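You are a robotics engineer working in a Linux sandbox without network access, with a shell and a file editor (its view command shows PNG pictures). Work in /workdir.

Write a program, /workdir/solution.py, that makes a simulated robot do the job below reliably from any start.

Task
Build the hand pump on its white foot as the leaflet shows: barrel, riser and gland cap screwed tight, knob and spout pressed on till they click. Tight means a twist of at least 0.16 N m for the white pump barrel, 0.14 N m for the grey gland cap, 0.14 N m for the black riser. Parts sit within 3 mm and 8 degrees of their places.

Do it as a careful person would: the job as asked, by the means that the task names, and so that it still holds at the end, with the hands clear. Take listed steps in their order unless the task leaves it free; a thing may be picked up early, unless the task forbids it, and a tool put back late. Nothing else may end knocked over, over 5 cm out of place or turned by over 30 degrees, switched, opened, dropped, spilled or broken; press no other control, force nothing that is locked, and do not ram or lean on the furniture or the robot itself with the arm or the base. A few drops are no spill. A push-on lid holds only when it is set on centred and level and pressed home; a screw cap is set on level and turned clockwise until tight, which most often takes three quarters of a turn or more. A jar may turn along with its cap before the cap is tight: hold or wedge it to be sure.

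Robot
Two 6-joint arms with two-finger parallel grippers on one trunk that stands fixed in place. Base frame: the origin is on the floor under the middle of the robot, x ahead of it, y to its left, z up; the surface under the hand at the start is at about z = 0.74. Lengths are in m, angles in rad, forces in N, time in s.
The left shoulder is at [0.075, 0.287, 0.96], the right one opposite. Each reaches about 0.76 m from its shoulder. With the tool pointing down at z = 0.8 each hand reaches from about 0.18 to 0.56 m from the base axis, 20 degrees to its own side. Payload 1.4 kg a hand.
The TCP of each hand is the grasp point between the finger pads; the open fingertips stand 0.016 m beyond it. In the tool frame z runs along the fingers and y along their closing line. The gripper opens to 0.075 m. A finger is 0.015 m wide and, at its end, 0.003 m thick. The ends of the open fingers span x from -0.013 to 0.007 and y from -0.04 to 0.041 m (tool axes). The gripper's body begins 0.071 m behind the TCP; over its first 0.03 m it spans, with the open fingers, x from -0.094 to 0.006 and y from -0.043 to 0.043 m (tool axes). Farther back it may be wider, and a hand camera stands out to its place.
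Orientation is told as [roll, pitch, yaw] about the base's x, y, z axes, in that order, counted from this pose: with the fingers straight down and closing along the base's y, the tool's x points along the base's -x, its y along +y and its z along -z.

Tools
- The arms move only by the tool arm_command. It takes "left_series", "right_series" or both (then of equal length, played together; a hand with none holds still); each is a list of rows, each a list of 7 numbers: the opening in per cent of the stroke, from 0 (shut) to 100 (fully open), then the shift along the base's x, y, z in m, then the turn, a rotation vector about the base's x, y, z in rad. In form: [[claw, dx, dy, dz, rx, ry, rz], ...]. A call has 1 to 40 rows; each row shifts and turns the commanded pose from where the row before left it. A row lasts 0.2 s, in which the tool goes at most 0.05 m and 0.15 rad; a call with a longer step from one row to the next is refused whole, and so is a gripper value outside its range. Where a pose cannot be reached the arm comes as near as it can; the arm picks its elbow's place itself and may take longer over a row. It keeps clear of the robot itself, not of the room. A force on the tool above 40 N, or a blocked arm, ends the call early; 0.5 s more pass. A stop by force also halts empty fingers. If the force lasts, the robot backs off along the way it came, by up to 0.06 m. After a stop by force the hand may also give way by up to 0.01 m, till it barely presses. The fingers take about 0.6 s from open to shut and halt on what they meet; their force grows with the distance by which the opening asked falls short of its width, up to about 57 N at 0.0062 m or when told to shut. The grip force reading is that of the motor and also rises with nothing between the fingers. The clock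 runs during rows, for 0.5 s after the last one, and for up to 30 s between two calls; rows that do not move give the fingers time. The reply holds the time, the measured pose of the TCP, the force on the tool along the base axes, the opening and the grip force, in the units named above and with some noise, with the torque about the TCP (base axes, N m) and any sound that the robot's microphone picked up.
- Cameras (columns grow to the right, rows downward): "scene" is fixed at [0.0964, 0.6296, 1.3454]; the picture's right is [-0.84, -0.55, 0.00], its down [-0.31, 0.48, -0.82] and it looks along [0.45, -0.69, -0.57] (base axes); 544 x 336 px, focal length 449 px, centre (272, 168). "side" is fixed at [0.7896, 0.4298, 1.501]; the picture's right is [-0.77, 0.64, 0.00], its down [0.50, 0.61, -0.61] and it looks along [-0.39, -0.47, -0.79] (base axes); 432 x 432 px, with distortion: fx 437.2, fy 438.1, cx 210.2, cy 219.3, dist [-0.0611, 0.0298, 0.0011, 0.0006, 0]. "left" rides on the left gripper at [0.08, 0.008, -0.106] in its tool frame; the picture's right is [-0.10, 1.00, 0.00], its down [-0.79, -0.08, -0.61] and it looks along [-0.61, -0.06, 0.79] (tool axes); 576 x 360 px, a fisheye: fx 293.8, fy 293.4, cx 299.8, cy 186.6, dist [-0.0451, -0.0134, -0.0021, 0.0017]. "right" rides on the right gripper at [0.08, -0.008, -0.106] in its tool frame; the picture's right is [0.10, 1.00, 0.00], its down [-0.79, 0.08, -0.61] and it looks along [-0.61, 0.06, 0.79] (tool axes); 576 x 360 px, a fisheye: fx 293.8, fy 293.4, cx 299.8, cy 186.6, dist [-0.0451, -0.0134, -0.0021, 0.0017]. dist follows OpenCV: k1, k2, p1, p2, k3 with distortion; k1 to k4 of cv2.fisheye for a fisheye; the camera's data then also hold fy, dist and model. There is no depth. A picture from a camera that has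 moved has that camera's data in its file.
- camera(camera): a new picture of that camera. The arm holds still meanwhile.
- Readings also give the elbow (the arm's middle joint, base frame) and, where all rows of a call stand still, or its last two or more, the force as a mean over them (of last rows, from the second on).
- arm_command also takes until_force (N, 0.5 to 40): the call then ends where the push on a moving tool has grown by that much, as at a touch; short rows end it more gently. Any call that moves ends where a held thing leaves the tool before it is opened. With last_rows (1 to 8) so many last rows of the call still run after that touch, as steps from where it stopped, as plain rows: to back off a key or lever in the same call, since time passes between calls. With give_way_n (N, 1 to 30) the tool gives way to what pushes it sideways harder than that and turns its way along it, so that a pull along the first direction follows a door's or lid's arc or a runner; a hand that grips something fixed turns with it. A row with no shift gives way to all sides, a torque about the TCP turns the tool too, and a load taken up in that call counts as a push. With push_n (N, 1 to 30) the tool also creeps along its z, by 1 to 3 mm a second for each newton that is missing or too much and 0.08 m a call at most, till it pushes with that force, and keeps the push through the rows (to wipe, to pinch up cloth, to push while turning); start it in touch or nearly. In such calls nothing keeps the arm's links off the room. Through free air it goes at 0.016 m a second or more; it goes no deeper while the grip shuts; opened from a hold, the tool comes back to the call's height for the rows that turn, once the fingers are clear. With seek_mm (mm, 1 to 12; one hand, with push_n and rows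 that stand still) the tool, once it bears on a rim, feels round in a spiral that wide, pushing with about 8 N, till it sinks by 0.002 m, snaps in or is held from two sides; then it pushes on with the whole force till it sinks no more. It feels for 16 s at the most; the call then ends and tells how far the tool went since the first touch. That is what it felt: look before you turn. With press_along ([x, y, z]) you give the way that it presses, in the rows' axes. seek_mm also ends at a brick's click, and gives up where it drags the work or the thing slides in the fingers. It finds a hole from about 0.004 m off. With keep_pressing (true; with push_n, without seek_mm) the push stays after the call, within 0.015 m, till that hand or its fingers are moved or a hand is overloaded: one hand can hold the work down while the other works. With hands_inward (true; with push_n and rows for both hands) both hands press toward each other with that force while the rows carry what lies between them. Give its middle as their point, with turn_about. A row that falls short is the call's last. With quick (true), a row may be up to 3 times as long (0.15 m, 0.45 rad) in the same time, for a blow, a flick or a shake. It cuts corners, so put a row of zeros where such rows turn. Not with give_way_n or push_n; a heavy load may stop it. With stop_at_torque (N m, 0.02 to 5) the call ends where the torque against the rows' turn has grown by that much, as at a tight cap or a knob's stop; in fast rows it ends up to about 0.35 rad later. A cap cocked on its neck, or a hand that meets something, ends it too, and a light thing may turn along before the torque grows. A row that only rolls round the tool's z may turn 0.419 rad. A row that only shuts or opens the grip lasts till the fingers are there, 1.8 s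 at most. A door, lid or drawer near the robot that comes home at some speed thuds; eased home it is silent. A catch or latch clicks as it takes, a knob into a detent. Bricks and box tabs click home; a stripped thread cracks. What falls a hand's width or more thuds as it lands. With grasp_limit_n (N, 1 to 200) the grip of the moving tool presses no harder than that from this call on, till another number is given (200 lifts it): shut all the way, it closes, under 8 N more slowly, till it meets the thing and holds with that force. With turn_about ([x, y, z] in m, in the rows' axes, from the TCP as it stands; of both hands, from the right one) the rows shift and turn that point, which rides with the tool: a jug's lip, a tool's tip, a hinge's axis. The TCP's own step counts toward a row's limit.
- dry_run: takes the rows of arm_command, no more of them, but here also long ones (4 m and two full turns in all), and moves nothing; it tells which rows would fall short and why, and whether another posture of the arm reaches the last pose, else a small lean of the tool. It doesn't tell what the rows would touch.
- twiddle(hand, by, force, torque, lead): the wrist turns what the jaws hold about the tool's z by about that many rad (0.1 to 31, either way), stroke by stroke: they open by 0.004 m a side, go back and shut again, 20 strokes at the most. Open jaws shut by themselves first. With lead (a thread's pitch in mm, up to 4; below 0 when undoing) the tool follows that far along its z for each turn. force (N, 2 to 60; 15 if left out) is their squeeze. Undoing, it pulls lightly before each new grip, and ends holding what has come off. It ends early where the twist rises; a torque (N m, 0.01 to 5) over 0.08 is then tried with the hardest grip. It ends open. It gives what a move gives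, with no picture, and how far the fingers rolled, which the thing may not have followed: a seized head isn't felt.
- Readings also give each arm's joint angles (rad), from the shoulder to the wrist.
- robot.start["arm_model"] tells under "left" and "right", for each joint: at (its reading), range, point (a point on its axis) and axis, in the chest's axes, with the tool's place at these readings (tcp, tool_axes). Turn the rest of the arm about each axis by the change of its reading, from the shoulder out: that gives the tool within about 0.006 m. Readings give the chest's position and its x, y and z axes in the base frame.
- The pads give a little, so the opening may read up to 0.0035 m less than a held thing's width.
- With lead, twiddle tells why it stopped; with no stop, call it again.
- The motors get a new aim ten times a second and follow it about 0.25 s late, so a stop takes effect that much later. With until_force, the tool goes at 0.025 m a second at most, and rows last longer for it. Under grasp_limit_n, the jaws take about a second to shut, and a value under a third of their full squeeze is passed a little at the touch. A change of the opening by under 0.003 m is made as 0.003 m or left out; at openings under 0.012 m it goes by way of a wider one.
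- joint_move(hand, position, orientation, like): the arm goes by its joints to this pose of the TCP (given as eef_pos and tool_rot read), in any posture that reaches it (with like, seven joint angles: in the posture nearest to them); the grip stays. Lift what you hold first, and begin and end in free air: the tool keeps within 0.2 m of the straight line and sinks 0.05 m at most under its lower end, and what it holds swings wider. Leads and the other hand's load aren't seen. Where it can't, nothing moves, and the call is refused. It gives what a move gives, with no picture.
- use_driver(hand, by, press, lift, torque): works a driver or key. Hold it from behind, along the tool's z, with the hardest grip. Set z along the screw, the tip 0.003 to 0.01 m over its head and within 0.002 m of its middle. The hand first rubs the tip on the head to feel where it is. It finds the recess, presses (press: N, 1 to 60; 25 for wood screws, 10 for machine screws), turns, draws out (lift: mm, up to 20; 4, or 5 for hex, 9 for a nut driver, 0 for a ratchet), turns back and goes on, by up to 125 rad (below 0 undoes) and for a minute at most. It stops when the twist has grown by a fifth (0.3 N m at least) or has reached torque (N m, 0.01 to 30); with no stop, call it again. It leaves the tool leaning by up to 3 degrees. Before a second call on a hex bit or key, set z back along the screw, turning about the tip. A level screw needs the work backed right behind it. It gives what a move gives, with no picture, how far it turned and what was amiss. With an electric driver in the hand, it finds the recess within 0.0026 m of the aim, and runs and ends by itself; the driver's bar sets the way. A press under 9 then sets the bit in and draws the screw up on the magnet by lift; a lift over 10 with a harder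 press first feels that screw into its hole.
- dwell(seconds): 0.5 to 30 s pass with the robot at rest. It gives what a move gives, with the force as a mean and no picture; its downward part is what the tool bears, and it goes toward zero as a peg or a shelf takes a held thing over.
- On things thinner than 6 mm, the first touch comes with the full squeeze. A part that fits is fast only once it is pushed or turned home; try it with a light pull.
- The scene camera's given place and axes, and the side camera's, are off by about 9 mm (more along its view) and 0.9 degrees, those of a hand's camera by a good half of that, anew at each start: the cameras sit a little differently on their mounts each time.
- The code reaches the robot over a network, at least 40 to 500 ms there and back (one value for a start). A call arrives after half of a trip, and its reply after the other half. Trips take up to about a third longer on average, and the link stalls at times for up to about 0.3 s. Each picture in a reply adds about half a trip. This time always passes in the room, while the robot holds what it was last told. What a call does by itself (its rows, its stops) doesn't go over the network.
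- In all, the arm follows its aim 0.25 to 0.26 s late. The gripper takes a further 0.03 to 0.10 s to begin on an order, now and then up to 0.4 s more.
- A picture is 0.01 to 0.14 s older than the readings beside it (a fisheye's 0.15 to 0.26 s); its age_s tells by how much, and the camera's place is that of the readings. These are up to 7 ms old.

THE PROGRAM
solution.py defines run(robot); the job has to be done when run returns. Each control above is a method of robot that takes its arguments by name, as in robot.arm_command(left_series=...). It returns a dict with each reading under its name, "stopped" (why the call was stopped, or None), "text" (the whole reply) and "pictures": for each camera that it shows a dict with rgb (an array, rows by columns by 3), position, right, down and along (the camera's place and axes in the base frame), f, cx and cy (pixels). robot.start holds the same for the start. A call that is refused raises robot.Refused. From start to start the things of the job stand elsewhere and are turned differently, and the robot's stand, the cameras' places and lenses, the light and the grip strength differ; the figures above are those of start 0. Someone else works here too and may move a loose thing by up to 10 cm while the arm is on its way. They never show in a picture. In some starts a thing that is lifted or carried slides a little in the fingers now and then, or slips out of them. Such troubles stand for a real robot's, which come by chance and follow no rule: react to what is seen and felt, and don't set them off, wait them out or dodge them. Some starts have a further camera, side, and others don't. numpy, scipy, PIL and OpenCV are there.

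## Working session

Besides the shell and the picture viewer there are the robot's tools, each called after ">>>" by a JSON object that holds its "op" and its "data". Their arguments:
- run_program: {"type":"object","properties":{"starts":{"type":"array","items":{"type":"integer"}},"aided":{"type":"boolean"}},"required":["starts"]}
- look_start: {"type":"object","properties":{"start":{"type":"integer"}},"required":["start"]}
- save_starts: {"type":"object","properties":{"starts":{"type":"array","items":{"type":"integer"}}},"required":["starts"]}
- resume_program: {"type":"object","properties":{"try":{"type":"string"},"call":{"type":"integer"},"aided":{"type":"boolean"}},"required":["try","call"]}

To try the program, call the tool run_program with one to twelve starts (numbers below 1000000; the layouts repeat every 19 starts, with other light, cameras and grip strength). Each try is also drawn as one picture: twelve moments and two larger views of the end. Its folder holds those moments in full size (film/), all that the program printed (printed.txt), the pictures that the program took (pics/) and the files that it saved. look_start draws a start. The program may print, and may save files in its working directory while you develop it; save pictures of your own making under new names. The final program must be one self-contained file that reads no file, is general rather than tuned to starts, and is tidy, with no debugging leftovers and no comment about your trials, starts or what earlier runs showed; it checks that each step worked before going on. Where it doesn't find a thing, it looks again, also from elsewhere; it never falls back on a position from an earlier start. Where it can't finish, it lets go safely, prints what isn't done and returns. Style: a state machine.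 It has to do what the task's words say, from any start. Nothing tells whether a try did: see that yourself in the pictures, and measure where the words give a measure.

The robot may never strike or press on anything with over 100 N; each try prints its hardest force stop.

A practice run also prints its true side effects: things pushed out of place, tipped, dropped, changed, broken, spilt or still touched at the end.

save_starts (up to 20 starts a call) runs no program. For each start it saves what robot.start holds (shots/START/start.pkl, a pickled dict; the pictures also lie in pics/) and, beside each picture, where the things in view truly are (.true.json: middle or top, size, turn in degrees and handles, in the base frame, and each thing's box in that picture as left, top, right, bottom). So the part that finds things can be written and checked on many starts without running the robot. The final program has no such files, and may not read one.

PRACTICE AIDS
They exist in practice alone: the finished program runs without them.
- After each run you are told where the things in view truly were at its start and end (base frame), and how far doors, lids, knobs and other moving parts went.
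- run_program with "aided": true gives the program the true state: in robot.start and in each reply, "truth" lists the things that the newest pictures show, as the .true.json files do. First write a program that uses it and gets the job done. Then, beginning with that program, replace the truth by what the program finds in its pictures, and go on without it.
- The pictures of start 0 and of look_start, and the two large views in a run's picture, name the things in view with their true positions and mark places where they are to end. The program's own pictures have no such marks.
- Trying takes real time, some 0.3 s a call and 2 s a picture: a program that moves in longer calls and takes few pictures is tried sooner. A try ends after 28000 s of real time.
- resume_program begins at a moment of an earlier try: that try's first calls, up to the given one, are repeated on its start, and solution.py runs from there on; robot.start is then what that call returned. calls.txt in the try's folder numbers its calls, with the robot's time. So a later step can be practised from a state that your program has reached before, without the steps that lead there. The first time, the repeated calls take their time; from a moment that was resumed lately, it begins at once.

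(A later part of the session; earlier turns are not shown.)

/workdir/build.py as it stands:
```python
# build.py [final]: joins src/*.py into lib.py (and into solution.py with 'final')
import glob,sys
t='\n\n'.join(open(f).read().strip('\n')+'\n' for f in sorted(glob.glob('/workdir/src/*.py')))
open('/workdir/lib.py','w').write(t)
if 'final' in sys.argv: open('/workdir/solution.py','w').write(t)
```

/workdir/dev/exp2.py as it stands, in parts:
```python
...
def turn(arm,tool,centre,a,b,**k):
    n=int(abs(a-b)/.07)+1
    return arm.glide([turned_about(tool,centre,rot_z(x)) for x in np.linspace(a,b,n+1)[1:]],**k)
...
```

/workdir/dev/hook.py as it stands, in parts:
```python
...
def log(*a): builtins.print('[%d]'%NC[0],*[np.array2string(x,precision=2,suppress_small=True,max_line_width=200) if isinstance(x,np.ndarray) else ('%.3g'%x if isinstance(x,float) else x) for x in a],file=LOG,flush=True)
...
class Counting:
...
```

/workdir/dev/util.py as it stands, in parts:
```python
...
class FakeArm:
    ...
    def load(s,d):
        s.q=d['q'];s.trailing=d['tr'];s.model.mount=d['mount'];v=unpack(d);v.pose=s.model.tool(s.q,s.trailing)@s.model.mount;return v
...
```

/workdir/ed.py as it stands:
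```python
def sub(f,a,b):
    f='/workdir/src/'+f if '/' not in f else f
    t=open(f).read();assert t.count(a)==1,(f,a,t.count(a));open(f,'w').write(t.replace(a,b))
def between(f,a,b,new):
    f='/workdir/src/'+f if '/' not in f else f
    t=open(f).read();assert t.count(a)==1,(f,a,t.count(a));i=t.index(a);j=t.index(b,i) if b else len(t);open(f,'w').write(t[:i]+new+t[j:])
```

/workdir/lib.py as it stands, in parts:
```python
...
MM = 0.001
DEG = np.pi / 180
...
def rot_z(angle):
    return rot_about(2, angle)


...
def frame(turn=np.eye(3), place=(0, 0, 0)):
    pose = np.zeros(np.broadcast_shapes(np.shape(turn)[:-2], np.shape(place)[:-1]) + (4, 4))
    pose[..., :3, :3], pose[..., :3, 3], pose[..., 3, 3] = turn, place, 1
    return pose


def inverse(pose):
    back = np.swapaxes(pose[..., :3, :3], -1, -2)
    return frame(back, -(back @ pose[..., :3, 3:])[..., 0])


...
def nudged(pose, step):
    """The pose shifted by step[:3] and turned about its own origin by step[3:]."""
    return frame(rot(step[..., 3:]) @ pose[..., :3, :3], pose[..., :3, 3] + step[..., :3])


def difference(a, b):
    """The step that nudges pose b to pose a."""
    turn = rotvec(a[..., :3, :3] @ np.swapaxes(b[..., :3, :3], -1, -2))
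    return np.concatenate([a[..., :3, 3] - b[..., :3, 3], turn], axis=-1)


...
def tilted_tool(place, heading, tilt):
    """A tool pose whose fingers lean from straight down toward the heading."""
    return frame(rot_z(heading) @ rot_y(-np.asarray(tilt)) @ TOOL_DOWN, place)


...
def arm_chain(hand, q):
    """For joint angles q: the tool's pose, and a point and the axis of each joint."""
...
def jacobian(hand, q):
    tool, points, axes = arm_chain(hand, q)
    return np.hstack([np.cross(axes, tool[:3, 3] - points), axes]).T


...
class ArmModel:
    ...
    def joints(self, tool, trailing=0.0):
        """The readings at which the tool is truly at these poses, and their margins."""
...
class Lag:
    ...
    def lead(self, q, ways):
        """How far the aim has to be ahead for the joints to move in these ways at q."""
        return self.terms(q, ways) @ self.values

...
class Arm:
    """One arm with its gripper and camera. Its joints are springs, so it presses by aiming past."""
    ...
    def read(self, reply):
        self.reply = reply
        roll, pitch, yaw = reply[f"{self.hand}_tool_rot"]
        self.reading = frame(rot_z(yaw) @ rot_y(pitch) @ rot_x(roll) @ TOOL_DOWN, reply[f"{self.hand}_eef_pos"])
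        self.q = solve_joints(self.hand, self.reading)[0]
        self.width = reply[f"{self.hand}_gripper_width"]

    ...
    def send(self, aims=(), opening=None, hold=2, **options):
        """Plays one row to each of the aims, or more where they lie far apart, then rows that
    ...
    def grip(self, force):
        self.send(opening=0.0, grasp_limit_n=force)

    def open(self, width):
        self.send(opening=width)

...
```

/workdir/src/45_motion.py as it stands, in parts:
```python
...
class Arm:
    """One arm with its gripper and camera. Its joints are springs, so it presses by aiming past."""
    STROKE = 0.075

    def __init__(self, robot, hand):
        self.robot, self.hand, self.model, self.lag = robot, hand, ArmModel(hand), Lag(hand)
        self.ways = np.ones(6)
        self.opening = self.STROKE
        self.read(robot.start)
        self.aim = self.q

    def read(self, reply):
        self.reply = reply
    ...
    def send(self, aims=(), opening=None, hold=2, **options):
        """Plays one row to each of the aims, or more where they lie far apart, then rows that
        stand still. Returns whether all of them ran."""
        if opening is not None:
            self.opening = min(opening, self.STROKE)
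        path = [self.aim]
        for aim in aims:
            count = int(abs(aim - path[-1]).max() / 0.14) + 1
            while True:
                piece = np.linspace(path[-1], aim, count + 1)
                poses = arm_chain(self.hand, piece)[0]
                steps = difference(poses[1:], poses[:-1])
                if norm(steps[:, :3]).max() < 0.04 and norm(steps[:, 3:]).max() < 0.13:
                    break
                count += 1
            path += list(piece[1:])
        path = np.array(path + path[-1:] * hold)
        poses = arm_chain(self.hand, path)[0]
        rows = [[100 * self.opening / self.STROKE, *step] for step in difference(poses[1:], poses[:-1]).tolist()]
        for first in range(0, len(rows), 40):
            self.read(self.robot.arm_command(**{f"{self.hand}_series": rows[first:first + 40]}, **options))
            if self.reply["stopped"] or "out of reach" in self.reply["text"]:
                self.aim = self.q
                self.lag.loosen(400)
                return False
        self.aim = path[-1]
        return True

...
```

View /workdir/v/a.png

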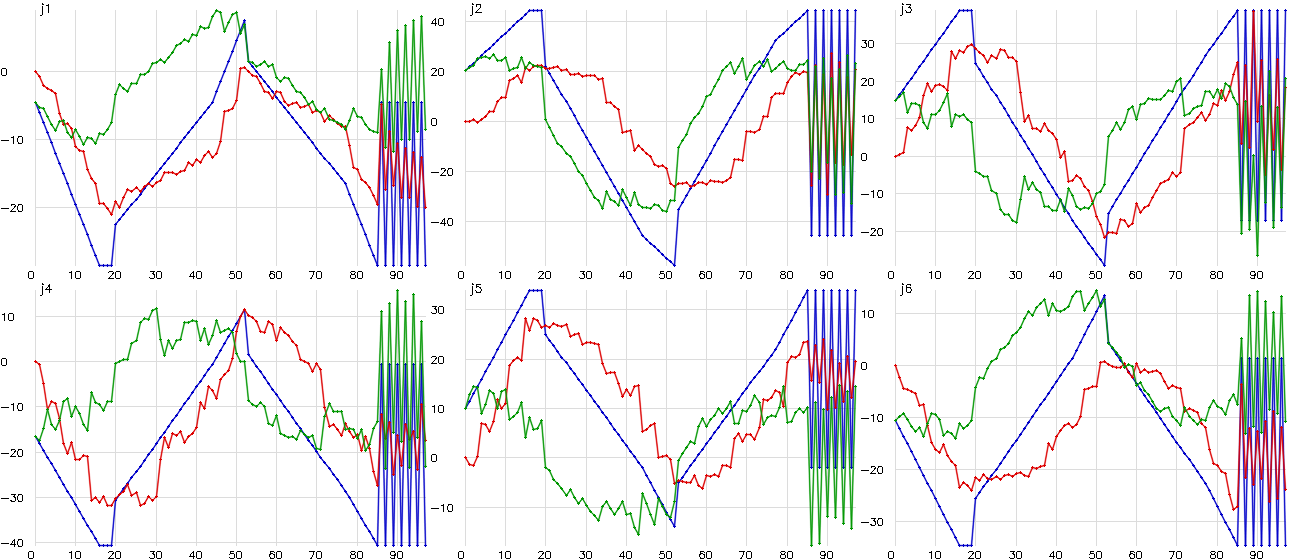

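```bash
cd /workdir && python - <<'E'
import pickle,numpy as np
np.set_printoptions(precision=1,suppress=True,linewidth=170)
D=pickle.load(open('runs/019_start0/d.pkl','rb'));A=np.array([d[0] for d in D]);Q=np.array([d[1] for d in D]);J=np.array([d[2] for d in D])[:,[0,1,3,4,5,6]]
print(((A-Q)[-12:]*1e3)); print((J[16:21]*1e3)); print(Q[16:21]*1e3); print(np.std(np.diff(J-Q,axis=0),axis=0)*1e3/1.41)
E
cat > solution.py <<'E'
import sys;sys.path.insert(0,'/workdir/dev')
from hook import *
def run(robot):
    D=[];R=np.random.default_rng(0)
    arm=Arm(robot,'left')
    for pose in (tilted_tool((.5,.15,.93),-.3,.5),tilted_tool((.52,.1,.93),-.5,.7)@frame(rot_z(-.8))):
        q0=arm.model.joints(pose)[0]
        arm.run([q0]);w=R.choice([-1,1],6);w[1]=1;lead=arm.lag.lead(q0,w);back=arm.lag.lead(q0,-w)
        for size,n in ((.008,1),(.008,3),(.016,1),(.016,2),(.016,4),(.03,3),(.03,6)):
            for rep in range(5):
                q=q0+R.normal(0,.002,6);s=w*size*np.array([1,1,1,1.5,1.5,1.5])
                arm.send([q-s+back,q-s+back,q-s+lead,*[q-s*(1-(i+1)/n)+lead for i in range(n)]])
                D.append((size,n,q,arm.q,w,np.array(arm.reply['left_joint angles'])))
    pickle.dump(D,open('d.pkl','wb'))
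E
```

```text
[[  0.3 -19.9 -20.6  11.  -17.8   5.1]
 [-11.2  22.   14.6 -23.6  11.2 -13. ]
 [  4.3 -22.7 -19.5  12.8 -17.3  13.5]
 [-11.8  25.5   0.2 -15.7   9.9 -11.8]
 [  6.1 -16.4 -26.5  15.7 -11.9  14.2]
 [-10.   17.3  13.2 -17.6  12.2 -12.9]
 [  6.8 -29.2 -12.3  13.2 -12.2  12.3]
 [ -9.9  20.7  22.6 -23.3  14.8  -8.4]
 [  7.4 -28.3 -18.9  14.9 -13.4  10.2]
 [ -8.7  26.7  13.1 -16.7  13.4  -9.1]
 [  8.1 -32.5 -13.7   8.9 -14.4  13.3]
 [ -8.5  23.5  20.6 -23.1  14.5 -10.7]]
[[ 309.  489. 1503.  625. 1614.    2.]
 [ 309.  489. 1503.  625. 1614.    2.]
 [ 307.  489. 1504.  623. 1614.    2.]
 [ 307.  490. 1504.  623. 1614.    2.]
 [ 309.  489. 1503.  625. 1614.    3.]]
[[ 308.9  488.2 1502.8  623.7 1613.8    1.7]
 [ 309.   489.5 1502.3  625.  1616.3    2.6]
 [ 308.3  489.8 1503.7  623.1 1615.9    2. ]
 [ 307.3  490.2 1504.4  623.  1614.4    1.1]
 [ 309.2  488.7 1503.4  624.7 1614.9    3.6]]
[0.6 0.9 1.2 1.2 1.  0.8]
```

>>> {"op": "run_program", "data": {"starts": [0]}}

```text
start 0: the program ran to its end; ended at 167 s after 72 calls; force stops 0; side effects: none; picture: runs/020_start0/film.png
truly, at the start (base frame, m): green strainer middle [0.4, 0.004, 0.751], turned -174.0 degrees; red inlet valve middle [0.641, -0.006, 0.751], turned 86.0 degrees; yellow outlet valve middle [0.353, -0.081, 0.751], turned 117.0 degrees; pump plunger middle [0.505, 0.302, 0.782], turned 104.0 degrees; white pump barrel middle [0.611, 0.179, 0.764], turned 178.0 degrees; black riser middle [0.603, 0.107, 0.757], turned 15.0 degrees; grey gland cap middle [0.37, 0.091, 0.749], turned 141.0 degrees; blue pump knob middle [0.383, 0.243, 0.753], turned 179.0 degrees; swivel spout middle [0.399, -0.29, 0.748], turned 17.0 degrees; black dust cap middle [0.405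, -0.365, 0.75], turned -90.0 degrees; round charger middle [0.485, -0.37, 0.757], turned -90.0 degrees; red blade fuse middle [0.385, -0.447, 0.754], turned -90.0 degrees; battery voltmeter middle [0.56, -0.37, 0.754], turned -90.0 degrees; blue blade fuse middle [0.385, -0.495, 0.754], turned -90.0 degrees
truly, at the end (base frame, m): green strainer middle [0.4, 0.004, 0.751], turned -174.0 degrees; red inlet valve middle [0.641, -0.006, 0.751], turned 86.0 degrees; yellow outlet valve middle [0.353, -0.081, 0.751], turned 117.0 degrees; pump plunger middle [0.505, 0.302, 0.782], turned 104.0 degrees; white pump barrel middle [0.611, 0.179, 0.764], turned 178.0 degrees; black riser middle [0.603, 0.107, 0.757], turned 15.0 degrees; grey gland cap middle [0.37, 0.091, 0.749], turned 141.0 degrees; blue pump knob middle [0.383, 0.243, 0.753], turned 179.0 degrees; swivel spout middle [0.399, -0.29, 0.748], turned 17.0 degrees; leaflet middle [0.791, 0.027, 0.873], turned -92.0 degrees; black dust cap middle [0.405, -0.365, 0.75], turned -90.0 degrees; round charger middle [0.485, -0.37, 0.757], turned -90.0 degrees; red blade fuse middle [0.385, -0.447, 0.754], turned -90.0 degrees; battery voltmeter middle [0.56, -0.37, 0.754], turned -90.0 degrees; blue blade fuse middle [0.385, -0.495, 0.754], turned -90.0 degrees
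```

```bash
cd /workdir && python - <<'E'
import sys;sys.path.insert(0,'dev')
from util import *
np.set_printoptions(precision=1,suppress=True,linewidth=170)
D=pickle.load(open('runs/020_start0/d.pkl','rb'))
for i in range(0,len(D),5):
    G=D[i:i+5];E=np.array([(d[3]-d[2])*d[4] for d in G])*1e3;X=np.array([jacobian('left',d[2])@(d[3]-d[2]) for d in G])[:,:3]*1e3
    print(G[0][:2],'over',E.mean(0),'sd',E.std(0,ddof=1),'xyz',X.mean(0),X.std(0,ddof=1))
E
```

```text
(0.008, 1) over [ 1.3  3.8 -1.  -1.3  0.7 -1.7] sd [1.7 0.9 3.8 2.5 2.1 1.6] xyz [-0.4 -0.7 -1.5] [0.7 0.8 1.1]
(0.008, 3) over [1.3 2.9 3.3 1.8 1.2 0.3] sd [1.9 2.2 3.9 5.1 2.7 2.2] xyz [-0.8 -0.6 -2.3] [0.4 1.  1.7]
(0.016, 1) over [ 1.7  0.9  1.7  3.1 -1.  -0.5] sd [1.5 2.7 2.  1.6 1.9 1.7] xyz [ 0.  -0.7 -0.7] [0.2 0.6 1.3]
(0.016, 2) over [ 1.   0.3 -0.8 -2.2 -0.1  0.1] sd [2.  2.4 4.8 3.3 2.  3.2] xyz [-0.4 -0.3 -0.1] [1.2 0.7 1.2]
(0.016, 4) over [ 0.7 -0.7  6.2  6.7 -0.3  0. ] sd [1.3 2.2 5.  2.8 2.1 2. ] xyz [-0.2 -0.2 -1.2] [0.7 0.6 0.8]
(0.03, 3) over [1.2 1.  5.3 3.  1.4 1.9] sd [2.5 2.7 3.1 1.8 1.8 2.5] xyz [-0.9 -0.4 -2. ] [0.8 0.9 1. ]
(0.03, 6) over [ 1.4 -2.1  8.9  6.9  1.7  1.6] sd [0.9 3.3 4.7 4.9 2.1 1.6] xyz [-1.  -0.6 -1.5] [0.4 0.5 1.2]
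(0.008, 1) over [ 2.   0.5 -7.4 -5.1  0.4  3.8] sd [0.5 3.6 4.7 1.5 2.7 2.5] xyz [-1.2 -0.7 -2.3] [1.3 0.3 0.9]
(0.008, 3) over [ 2.8 -2.3 -9.2 -6.2  3.4  4.3] sd [1.7 2.5 1.8 2.4 1.2 2.2] xyz [-1.4 -0.7 -1.5] [0.4 0.7 0.8]
(0.016, 1) over [  2.   -5.9 -15.5 -13.    2.    2.6] sd [1.6 2.3 5.9 4.9 2.3 1.6] xyz [-1.5 -0.3 -1.3] [0.4 0.6 0.6]
(0.016, 2) over [  1.9  -5.7 -18.5 -14.2   2.1   3.6] sd [1.7 0.9 3.7 4.7 2.6 2.3] xyz [-2.  -0.1 -2.3] [0.2 0.6 0.6]
(0.016, 4) over [  3.1  -6.2 -14.6 -10.3   3.9   5.9] sd [1.5 1.7 3.6 2.2 4.  1. ] xyz [-1.8 -0.6 -1.1] [0.8 0.5 1. ]
(0.03, 3) over [  4.4  -4.3 -11.1  -9.    4.7   6.3] sd [1.9 1.6 2.5 2.8 2.7 3.7] xyz [-1.5 -1.3 -0.9] [0.3 0.5 0.7]
(0.03, 6) over [ 4.3 -2.  -6.6 -5.6  5.2  7.6] sd [1.9 2.  2.8 4.1 1.7 1.8] xyz [-1.  -1.4 -0.8] [0.7 0.8 1. ]
```

```bash
cd /workdir && python - <<'E'
import sys;sys.path.insert(0,'dev')
from util import *
np.set_printoptions(precision=1,suppress=True,linewidth=170)
for r in ('017','018'):
    foot,REC,_=pickle.load(open(f'runs/{r}_start0/log.pkl','rb'))
    d=REC[-1];print(d['n'],d['ok'],(inverse(foot)@d['tool'])[:3,3]*1e3,d['tool'][:3,2]*100,d['width']*1e3)
L=pickle.load(open('runs/017_start0/lags.pkl','rb'))+pickle.load(open('runs/018_start0/lags.pkl','rb'))[:2]
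for hand,n,q,ways,lead,held in L[-9:]: print(n,''.join('+' if w>0 else '-' for w in ways),lead*1e3,q)
E
sed -n 1,3p runs/018_start0/calls.txt | cut -c1-300; tail -3 runs/018_start0/calls.txt | cut -c1-300
```

```text
176 True [ -9.3  32.7 146.5] [ 16.1   7.7 -98.4] 54.6
324 True [ -0.3  29.2 155.9] [ 19.9   5.3 -97.8] 55.4
248 --++++ [-14.3 -37.8  42.4  -8.7   8.3   9.2] [0.5 0.9 1.  1.  1.7 0.9]
260 --++++ [-16.  -39.2  49.7 -15.6   8.3   7.5] [0.5 0.9 1.  1.  1.7 0.9]
272 --++++ [-18.1 -35.5  39.2 -18.3   3.9   6.3] [0.5 0.9 1.  1.  1.7 0.9]
284 --++++ [-18.2 -39.   49.7 -35.6   6.1   6.1] [0.5 1.  1.  1.1 1.7 0.9]
296 --++++ [-19.4 -34.5  50.8 -21.5   3.9   7.1] [0.5 0.9 1.  1.  1.7 0.9]
308 --++++ [-18.6 -35.9  57.3 -27.6   0.3   2.1] [0.5 0.9 1.  1.  1.7 0.9]
320 --++++ [-20.3 -32.4  49.1 -26.4   2.4   4.2] [0.5 0.9 1.  1.  1.7 0.9]
323 ++--++ [ -3.7  24.3  71.7 -60.3  -0.1   0.2] [0.5 0.9 0.9 1.2 1.7 1. ]
325 -++--- [ -23.   104.   104.3 -133.8   -7.5  -10. ] [0.5 0.9 1.  1.1 1.7 0.9]
1 3.2 s arm_command
2 6.3 s arm_command
3 8.9 s arm_command
399 884.8 s arm_command
400 891.3 s arm_command
401 891.4 s camera
```

```bash
cd /workdir && cat > solution.py <<'E'
import sys;sys.path.insert(0,'/workdir/dev')
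from exp2 import *
class Rounder:
    def __init__(s,r): s.r=r;s.start=r.start;s.dec=None;s.err=np.zeros(6)
    def arm_command(s,left_series,**k):
        rows=[]
        for row in left_series:
            x=np.array(row[1:])
            if s.dec:
                x=x+s.err;y=np.r_[x[:3].round(s.dec[0]),x[3:].round(s.dec[1])];s.err=x-y;x=y
            rows.append([row[0],*x.tolist()])
        return s.r.arm_command(left_series=rows,**k)
def run(robot):
    rb=Rounder(robot);arm=Arm(rb,'left')
    tool=tilted_tool((.46,.12,.92),-.3,.2)@frame(rot_z(-.8));c=tool[:3,3]
    q0=arm.model.joints(tool)[0];arm.run([q0]);last=[None]
    def meas(tag):
        Q=[]
        for s in (1,-1,1,-1):
            d=s*np.array([.04,.08,.06,.06,.06,.06]);arm.send([q0+d,q0+d,q0+.66*d,q0+.33*d,q0]);Q.append(arm.reading)
        m=np.mean([difference(x,arm_chain('left',q0)[0]) for x in Q],axis=0)
        if last[0] is not None: log(tag,(m-last[0])*1e3)
        last[0]=m
    def cyc(n,parts):
        for i in range(n):
            X=np.linspace(0,-105*DEG,parts+1)
            for a,b in zip(X,X[1:]): turn(arm,tool,c,a,b,free=False)
            turn(arm,tool,c,X[-1],0,free=False)
    meas('');meas('none')
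    cyc(5,7);meas('7+1')
    cyc(5,1);meas('1+1')
    for i in range(20): arm.send()
    meas('hold')
    for i in range(5): arm.grip(10);arm.open(.055)
    meas('grip')
    rb.dec=(4,3);meas('r43 none');cyc(5,7);meas('r43 7+1')
    rb.dec=(3,2);meas('r32 none');cyc(5,7);meas('r32 7+1')
E
```

```text
(no output)
```

>>> {"op": "run_program", "data": {"starts": [0]}}

```text
start 0: the program ran to its end; ended at 501 s after 201 calls; force stops 0; side effects: none; picture: runs/021_start0/film.png
truly, at the start (base frame, m): green strainer middle [0.4, 0.004, 0.751], turned -174.0 degrees; red inlet valve middle [0.641, -0.006, 0.751], turned 86.0 degrees; yellow outlet valve middle [0.353, -0.081, 0.751], turned 117.0 degrees; pump plunger middle [0.505, 0.302, 0.782], turned 104.0 degrees; white pump barrel middle [0.611, 0.179, 0.764], turned 178.0 degrees; black riser middle [0.603, 0.107, 0.757], turned 15.0 degrees; grey gland cap middle [0.37, 0.091, 0.749], turned 141.0 degrees; blue pump knob middle [0.383, 0.243, 0.753], turned 179.0 degrees; swivel spout middle [0.399, -0.29, 0.748], turned 17.0 degrees; black dust cap middle [0.405, -0.365, 0.75], turned -90.0 degrees; round charger middle [0.485, -0.37, 0.757], turned -90.0 degrees; red blade fuse middle [0.385, -0.447, 0.754], turned -90.0 degrees; battery voltmeter middle [0.56, -0.37, 0.754], turned -90.0 degrees; blue blade fuse middle [0.385, -0.495, 0.754], turned -90.0 degrees
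truly, at the end (base frame, m): green strainer middle [0.4, 0.004, 0.751], turned -174.0 degrees; red inlet valve middle [0.641, -0.006, 0.751], turned 86.0 degrees; yellow outlet valve middle [0.353, -0.081, 0.751], turned 117.0 degrees; pump plunger middle [0.505, 0.302, 0.782], turned 104.0 degrees; white pump barrel middle [0.611, 0.179, 0.764], turned 178.0 degrees; black riser middle [0.603, 0.107, 0.757], turned 15.0 degrees; grey gland cap middle [0.37, 0.091, 0.749], turned 141.0 degrees; blue pump knob middle [0.383, 0.243, 0.753], turned 179.0 degrees; swivel spout middle [0.399, -0.29, 0.748], turned 17.0 degrees; black dust cap middle [0.405, -0.365, 0.75], turned -90.0 degrees; leaflet middle [0.791, 0.027, 0.873], turned -92.0 degrees; round charger middle [0.485, -0.37, 0.757], turned -90.0 degrees; red blade fuse middle [0.385, -0.447, 0.754], turned -90.0 degrees; battery voltmeter middle [0.56, -0.37, 0.754], turned -90.0 degrees; blue blade fuse middle [0.385, -0.495, 0.754], turned -90.0 degrees
```

```bash
cd /workdir && cat runs/021_start0/log.txt
```

```text
[0] none [-1.05 -0.65 -0.1   0.9  -0.07  0.33]
[0] 7+1 [ 1.93  0.13  3.02  4.82 -3.57 -1.81]
[0] 1+1 [ 0.13  0.88  3.75  1.44 -3.54 -0.75]
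[0] hold [-0.48  0.15 -1.5   0.95  2.3  -1.28]
[0]   grip 10 0 0.1
[0]   grip 10 0 0
[0]   grip 10 0 43.8
[0]   grip 10 0 43.9
[0]   grip 10 0 33.2
[0] grip [ 0.6   0.55 -0.2   0.12  1.79 -0.57]
[0] r43 none [-0.02 -0.7   1.63 -1.11  0.49 -0.37]
[0] r43 7+1 [-0.43 -0.05 -0.63 -2.12 -1.69 17.33]
[0] r32 none [-0.47  0.53  0.3   0.67  0.35 -2.64]
[0] r32 7+1 [ 0.77  0.63 -1.    0.55  0.41 -1.91]
```

```bash
cd /workdir && cat > solution.py <<'E'
import sys;sys.path.insert(0,'/workdir/dev')
from exp2 import *
def run(robot):
    arm=Arm(robot,'left')
    q0=arm.model.joints(tilted_tool((.42,.15,.95),-.2,.2))[0];arm.run([q0]);last=[None]
    def cmd(rows): arm.read(robot.arm_command(left_series=[[100,*r] for r in np.array(rows).tolist()]))
    def meas(tag,exp=np.zeros(6)):
        Q=[];d=np.array([.01,.01,.01,.03,.03,.03])
        for s in (1,-1,1,-1):
            cmd([s*d]*3+[0*d]+[-s*d]*3+[0*d]*2);Q.append(arm.reading)
        m=np.mean([difference(x,arm_chain('left',q0)[0]) for x in Q],axis=0)
        if last[0] is not None: log(tag,(m-last[0])*1e3,'sent',exp*1e3)
        last[0]=m
    meas('');meas('none')
    for tag,e,big in (('tiny',[4e-5,14e-5,-6e-5,4e-4,14e-5,-4e-5],0),('tiny+big',[4e-5,14e-5,-6e-5,4e-4,14e-5,-4e-5],1),('small',[-3e-4,-3e-4,1.2e-4,-8e-4,-3e-4,1.3e-3],0)):
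        e=np.array(e);B=np.array([.005,.005,.005,.02,.02,.02])*big
        for i in range(4): cmd([e+B*(-1)**k for k in range(40)])
        meas(tag,160*e)
E
```

```text
(no output)
```

>>> {"op": "run_program", "data": {"starts": [0]}}

```text
start 0: the program ran to its end; ended at 156 s after 33 calls; force stops 0; side effects: none; picture: runs/022_start0/film.png
truly, at the start (base frame, m): green strainer middle [0.4, 0.004, 0.751], turned -174.0 degrees; red inlet valve middle [0.641, -0.006, 0.751], turned 86.0 degrees; yellow outlet valve middle [0.353, -0.081, 0.751], turned 117.0 degrees; pump plunger middle [0.505, 0.302, 0.782], turned 104.0 degrees; white pump barrel middle [0.611, 0.179, 0.764], turned 178.0 degrees; black riser middle [0.603, 0.107, 0.757], turned 15.0 degrees; grey gland cap middle [0.37, 0.091, 0.749], turned 141.0 degrees; blue pump knob middle [0.383, 0.243, 0.753], turned 179.0 degrees; swivel spout middle [0.399, -0.29, 0.748], turned 17.0 degrees; black dust cap middle [0.405, -0.365, 0.75], turned -90.0 degrees; round charger middle [0.485, -0.37, 0.757], turned -90.0 degrees; red blade fuse middle [0.385, -0.447, 0.754], turned -90.0 degrees; battery voltmeter middle [0.56, -0.37, 0.754], turned -90.0 degrees; blue blade fuse middle [0.385, -0.495, 0.754], turned -90.0 degrees
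truly, at the end (base frame, m): green strainer middle [0.4, 0.004, 0.751], turned -174.0 degrees; red inlet valve middle [0.641, -0.006, 0.751], turned 86.0 degrees; yellow outlet valve middle [0.353, -0.081, 0.751], turned 117.0 degrees; pump plunger middle [0.505, 0.302, 0.782], turned 104.0 degrees; white pump barrel middle [0.611, 0.179, 0.764], turned 178.0 degrees; black riser middle [0.603, 0.107, 0.757], turned 15.0 degrees; grey gland cap middle [0.37, 0.091, 0.749], turned 141.0 degrees; blue pump knob middle [0.383, 0.243, 0.753], turned 179.0 degrees; swivel spout middle [0.399, -0.29, 0.748], turned 17.0 degrees; black dust cap middle [0.405, -0.365, 0.75], turned -90.0 degrees; round charger middle [0.485, -0.37, 0.757], turned -90.0 degrees; red blade fuse middle [0.385, -0.447, 0.754], turned -90.0 degrees; battery voltmeter middle [0.56, -0.37, 0.754], turned -90.0 degrees; leaflet middle [0.791, 0.027, 0.873], turned -92.0 degrees; blue blade fuse middle [0.385, -0.495, 0.754], turned -90.0 degrees
```

```bash
cd /workdir && cat runs/022_start0/log.txt
```

```text
[0] none [ 0.02 -0.22  0.58 -0.93  0.16 -1.76] sent [0. 0. 0. 0. 0. 0.]
[0] tiny [  0.63  15.8  -15.97  56.1   29.77   1.19] sent [ 6.4 22.4 -9.6 64.  22.4 -6.4]
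[0] tiny+big [ -1.08  15.93 -16.38  68.43  12.45 -14.68] sent [ 6.4 22.4 -9.6 64.  22.4 -6.4]
[0] small [ -47.55  -47.02   16.1  -137.59  -43.37  188.55] sent [ -48.   -48.    19.2 -128.   -48.   208. ]
```

```bash
cd /workdir && python - <<'E'
from ed import *
sub('45_motion.py','''        path = np.array(path + path[-1:] * hold)
        poses = arm_chain(self.hand, path)[0]
        rows = [[100 * self.opening / self.STROKE, *step] for step in difference(poses[1:], poses[:-1]).tolist()]
        for first in range(0, len(rows), 40):
            self.read(self.robot.arm_command(**{f"{self.hand}_series": rows[first:first + 40]}, **options))
            if self.reply["stopped"] or "out of reach" in self.reply["text"]:
                self.aim = self.q
''','''        rows = []
        for pose in arm_chain(self.hand, np.array(path[1:] + path[-1:] * hold))[0]:
            step = difference(pose, self.command).round(4)  # the robot keeps four decimals of a row
            self.command = nudged(self.command, step)
            rows.append([100 * self.opening / self.STROKE, *step.tolist()])
        for first in range(0, len(rows), 40):
            self.read(self.robot.arm_command(**{f"{self.hand}_series": rows[first:first + 40]}, **options))
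            if self.reply["stopped"] or "out of reach" in self.reply["text"]:
                self.aim, self.command = self.q, self.reading
''')
sub('45_motion.py','''        self.aim = self.q

    def read''','''        self.aim, self.command = self.q, self.reading

    def read''')
E
python build.py; cat > solution.py <<'E'
import sys;sys.path.insert(0,'/workdir/dev')
from exp2 import *
def run(robot):
    arm=Arm(Counting(robot),'left')
    tool=tilted_tool((.46,.12,.92),-.3,.2)@frame(rot_z(-.8));c=tool[:3,3]
    q0=arm.model.joints(tool)[0];arm.run([q0]);last=[None]
    def meas(tag):
        Q=[]
        for s in (1,-1,1,-1):
            d=s*np.array([.04,.08,.06,.06,.06,.06]);arm.send([q0+d,q0+d,q0+.66*d,q0+.33*d,q0]);Q.append(arm.reading)
        m=np.mean([difference(x,arm_chain('left',q0)[0]) for x in Q],axis=0)
        log(tag,m*1e3)
    def cyc(n,parts):
        for i in range(n):
            X=np.linspace(0,-105*DEG,parts+1)
            for a,b in zip(X,X[1:]): turn(arm,tool,c,a,b,free=False)
            turn(arm,tool,c,X[-1],0,free=False)
    meas('');meas('none')
    for i in range(3): cyc(5,7);meas('7+1')
    for i in range(2): cyc(5,1);meas('1+1')
E
```

```text
(no output)
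```

>>> {"op": "run_program", "data": {"starts": [0]}}

```text
start 0: the program ran to its end; ended at 488 s after 169 calls; force stops 0; side effects: none; picture: runs/023_start0/film.png
truly, at the start (base frame, m): green strainer middle [0.4, 0.004, 0.751], turned -174.0 degrees; red inlet valve middle [0.641, -0.006, 0.751], turned 86.0 degrees; yellow outlet valve middle [0.353, -0.081, 0.751], turned 117.0 degrees; pump plunger middle [0.505, 0.302, 0.782], turned 104.0 degrees; white pump barrel middle [0.611, 0.179, 0.764], turned 178.0 degrees; black riser middle [0.603, 0.107, 0.757], turned 15.0 degrees; grey gland cap middle [0.37, 0.091, 0.749], turned 141.0 degrees; blue pump knob middle [0.383, 0.243, 0.753], turned 179.0 degrees; swivel spout middle [0.399, -0.29, 0.748], turned 17.0 degrees; black dust cap middle [0.405, -0.365, 0.75], turned -90.0 degrees; round charger middle [0.485, -0.37, 0.757], turned -90.0 degrees; red blade fuse middle [0.385, -0.447, 0.754], turned -90.0 degrees; battery voltmeter middle [0.56, -0.37, 0.754], turned -90.0 degrees; blue blade fuse middle [0.385, -0.495, 0.754], turned -90.0 degrees
truly, at the end (base frame, m): green strainer middle [0.4, 0.004, 0.751], turned -174.0 degrees; red inlet valve middle [0.641, -0.006, 0.751], turned 86.0 degrees; yellow outlet valve middle [0.353, -0.081, 0.751], turned 117.0 degrees; pump plunger middle [0.505, 0.302, 0.782], turned 104.0 degrees; white pump barrel middle [0.611, 0.179, 0.764], turned 178.0 degrees; black riser middle [0.603, 0.107, 0.757], turned 15.0 degrees; grey gland cap middle [0.37, 0.091, 0.749], turned 141.0 degrees; blue pump knob middle [0.383, 0.243, 0.753], turned 179.0 degrees; swivel spout middle [0.399, -0.29, 0.748], turned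 17.0 degrees; black dust cap middle [0.405, -0.365, 0.75], turned -90.0 degrees; leaflet middle [0.791, 0.027, 0.873], turned -92.0 degrees; round charger middle [0.485, -0.37, 0.757], turned -90.0 degrees; red blade fuse middle [0.385, -0.447, 0.754], turned -90.0 degrees; battery voltmeter middle [0.56, -0.37, 0.754], turned -90.0 degrees; blue blade fuse middle [0.385, -0.495, 0.754], turned -90.0 degrees
```

```bash
cd /workdir && cat runs/023_start0/log.txt
```

```text
[5]  [-0.84  1.41 -2.39  4.44  2.34 -0.68]
[9] none [-1.84  0.93 -2.82  3.93  3.76 -0.15]
[53] 7+1 [-1.89  0.73 -3.34 10.71  6.36 -6.04]
[97] 7+1 [ -0.94   0.96  -2.57  13.44   4.98 -12.68]
[141] 7+1 [ -0.51   1.18  -2.24  16.52   5.5  -18.21]
[155] 1+1 [ -1.06   0.88  -2.84  17.29   8.72 -20.53]
[169] 1+1 [ -1.16   0.46  -2.89  16.78  12.72 -24.45]
```

```bash
cd /workdir && python - <<'E'
from ed import *
sub('45_motion.py','''            step = difference(pose, self.command).round(4)  # the robot keeps four decimals of a row
''','''            step = np.rint(difference(pose, self.command) / self.GRAIN) * self.GRAIN
''')
sub('45_motion.py','''    STROKE = 0.075
''','''    STROKE = 0.075
    GRAIN = np.repeat([0.1 * MM, 0.01 * DEG], 3)  # the robot rounds its rows to this
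''')
E
python build.py
```

```text
(no output)
```

>>> {"op": "run_program", "data": {"starts": [0]}}

```text
start 0: the program ran to its end; ended at 489 s after 169 calls; force stops 0; side effects: none; picture: runs/024_start0/film.png
truly, at the start (base frame, m): green strainer middle [0.4, 0.004, 0.751], turned -174.0 degrees; red inlet valve middle [0.641, -0.006, 0.751], turned 86.0 degrees; yellow outlet valve middle [0.353, -0.081, 0.751], turned 117.0 degrees; pump plunger middle [0.505, 0.302, 0.782], turned 104.0 degrees; white pump barrel middle [0.611, 0.179, 0.764], turned 178.0 degrees; black riser middle [0.603, 0.107, 0.757], turned 15.0 degrees; grey gland cap middle [0.37, 0.091, 0.749], turned 141.0 degrees; blue pump knob middle [0.383, 0.243, 0.753], turned 179.0 degrees; swivel spout middle [0.399, -0.29, 0.748], turned 17.0 degrees; black dust cap middle [0.405, -0.365, 0.75], turned -90.0 degrees; round charger middle [0.485, -0.37, 0.757], turned -90.0 degrees; red blade fuse middle [0.385, -0.447, 0.754], turned -90.0 degrees; battery voltmeter middle [0.56, -0.37, 0.754], turned -90.0 degrees; blue blade fuse middle [0.385, -0.495, 0.754], turned -90.0 degrees
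truly, at the end (base frame, m): green strainer middle [0.4, 0.004, 0.751], turned -174.0 degrees; red inlet valve middle [0.641, -0.006, 0.751], turned 86.0 degrees; yellow outlet valve middle [0.353, -0.081, 0.751], turned 117.0 degrees; pump plunger middle [0.505, 0.302, 0.782], turned 104.0 degrees; white pump barrel middle [0.611, 0.179, 0.764], turned 178.0 degrees; black riser middle [0.603, 0.107, 0.757], turned 15.0 degrees; grey gland cap middle [0.37, 0.091, 0.749], turned 141.0 degrees; blue pump knob middle [0.383, 0.243, 0.753], turned 179.0 degrees; swivel spout middle [0.399, -0.29, 0.748], turned 17.0 degrees; black dust cap middle [0.405, -0.365, 0.75], turned -90.0 degrees; leaflet middle [0.791, 0.027, 0.873], turned -92.0 degrees; round charger middle [0.485, -0.37, 0.757], turned -90.0 degrees; red blade fuse middle [0.385, -0.447, 0.754], turned -90.0 degrees; battery voltmeter middle [0.56, -0.37, 0.754], turned -90.0 degrees; blue blade fuse middle [0.385, -0.495, 0.754], turned -90.0 degrees
```

```bash
cd /workdir && cat runs/024_start0/log.txt
```

```text
[5]  [-0.66  1.16 -2.64  5.19  3.58  0.97]
[9] none [-1.96  0.91 -2.77  4.27  5.67  0.05]
[53] 7+1 [-1.74  0.36 -2.82  6.04  7.   -0.09]
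[97] 7+1 [-0.89  1.06 -2.84  4.78  5.33  0.04]
[141] 7+1 [-0.86  1.06 -2.79  4.13  7.91  0.68]
[155] 1+1 [-1.36 -0.02 -2.54  4.93  4.01 -0.95]
[169] 1+1 [-1.16  0.13 -2.77  4.04  6.1  -0.48]
```

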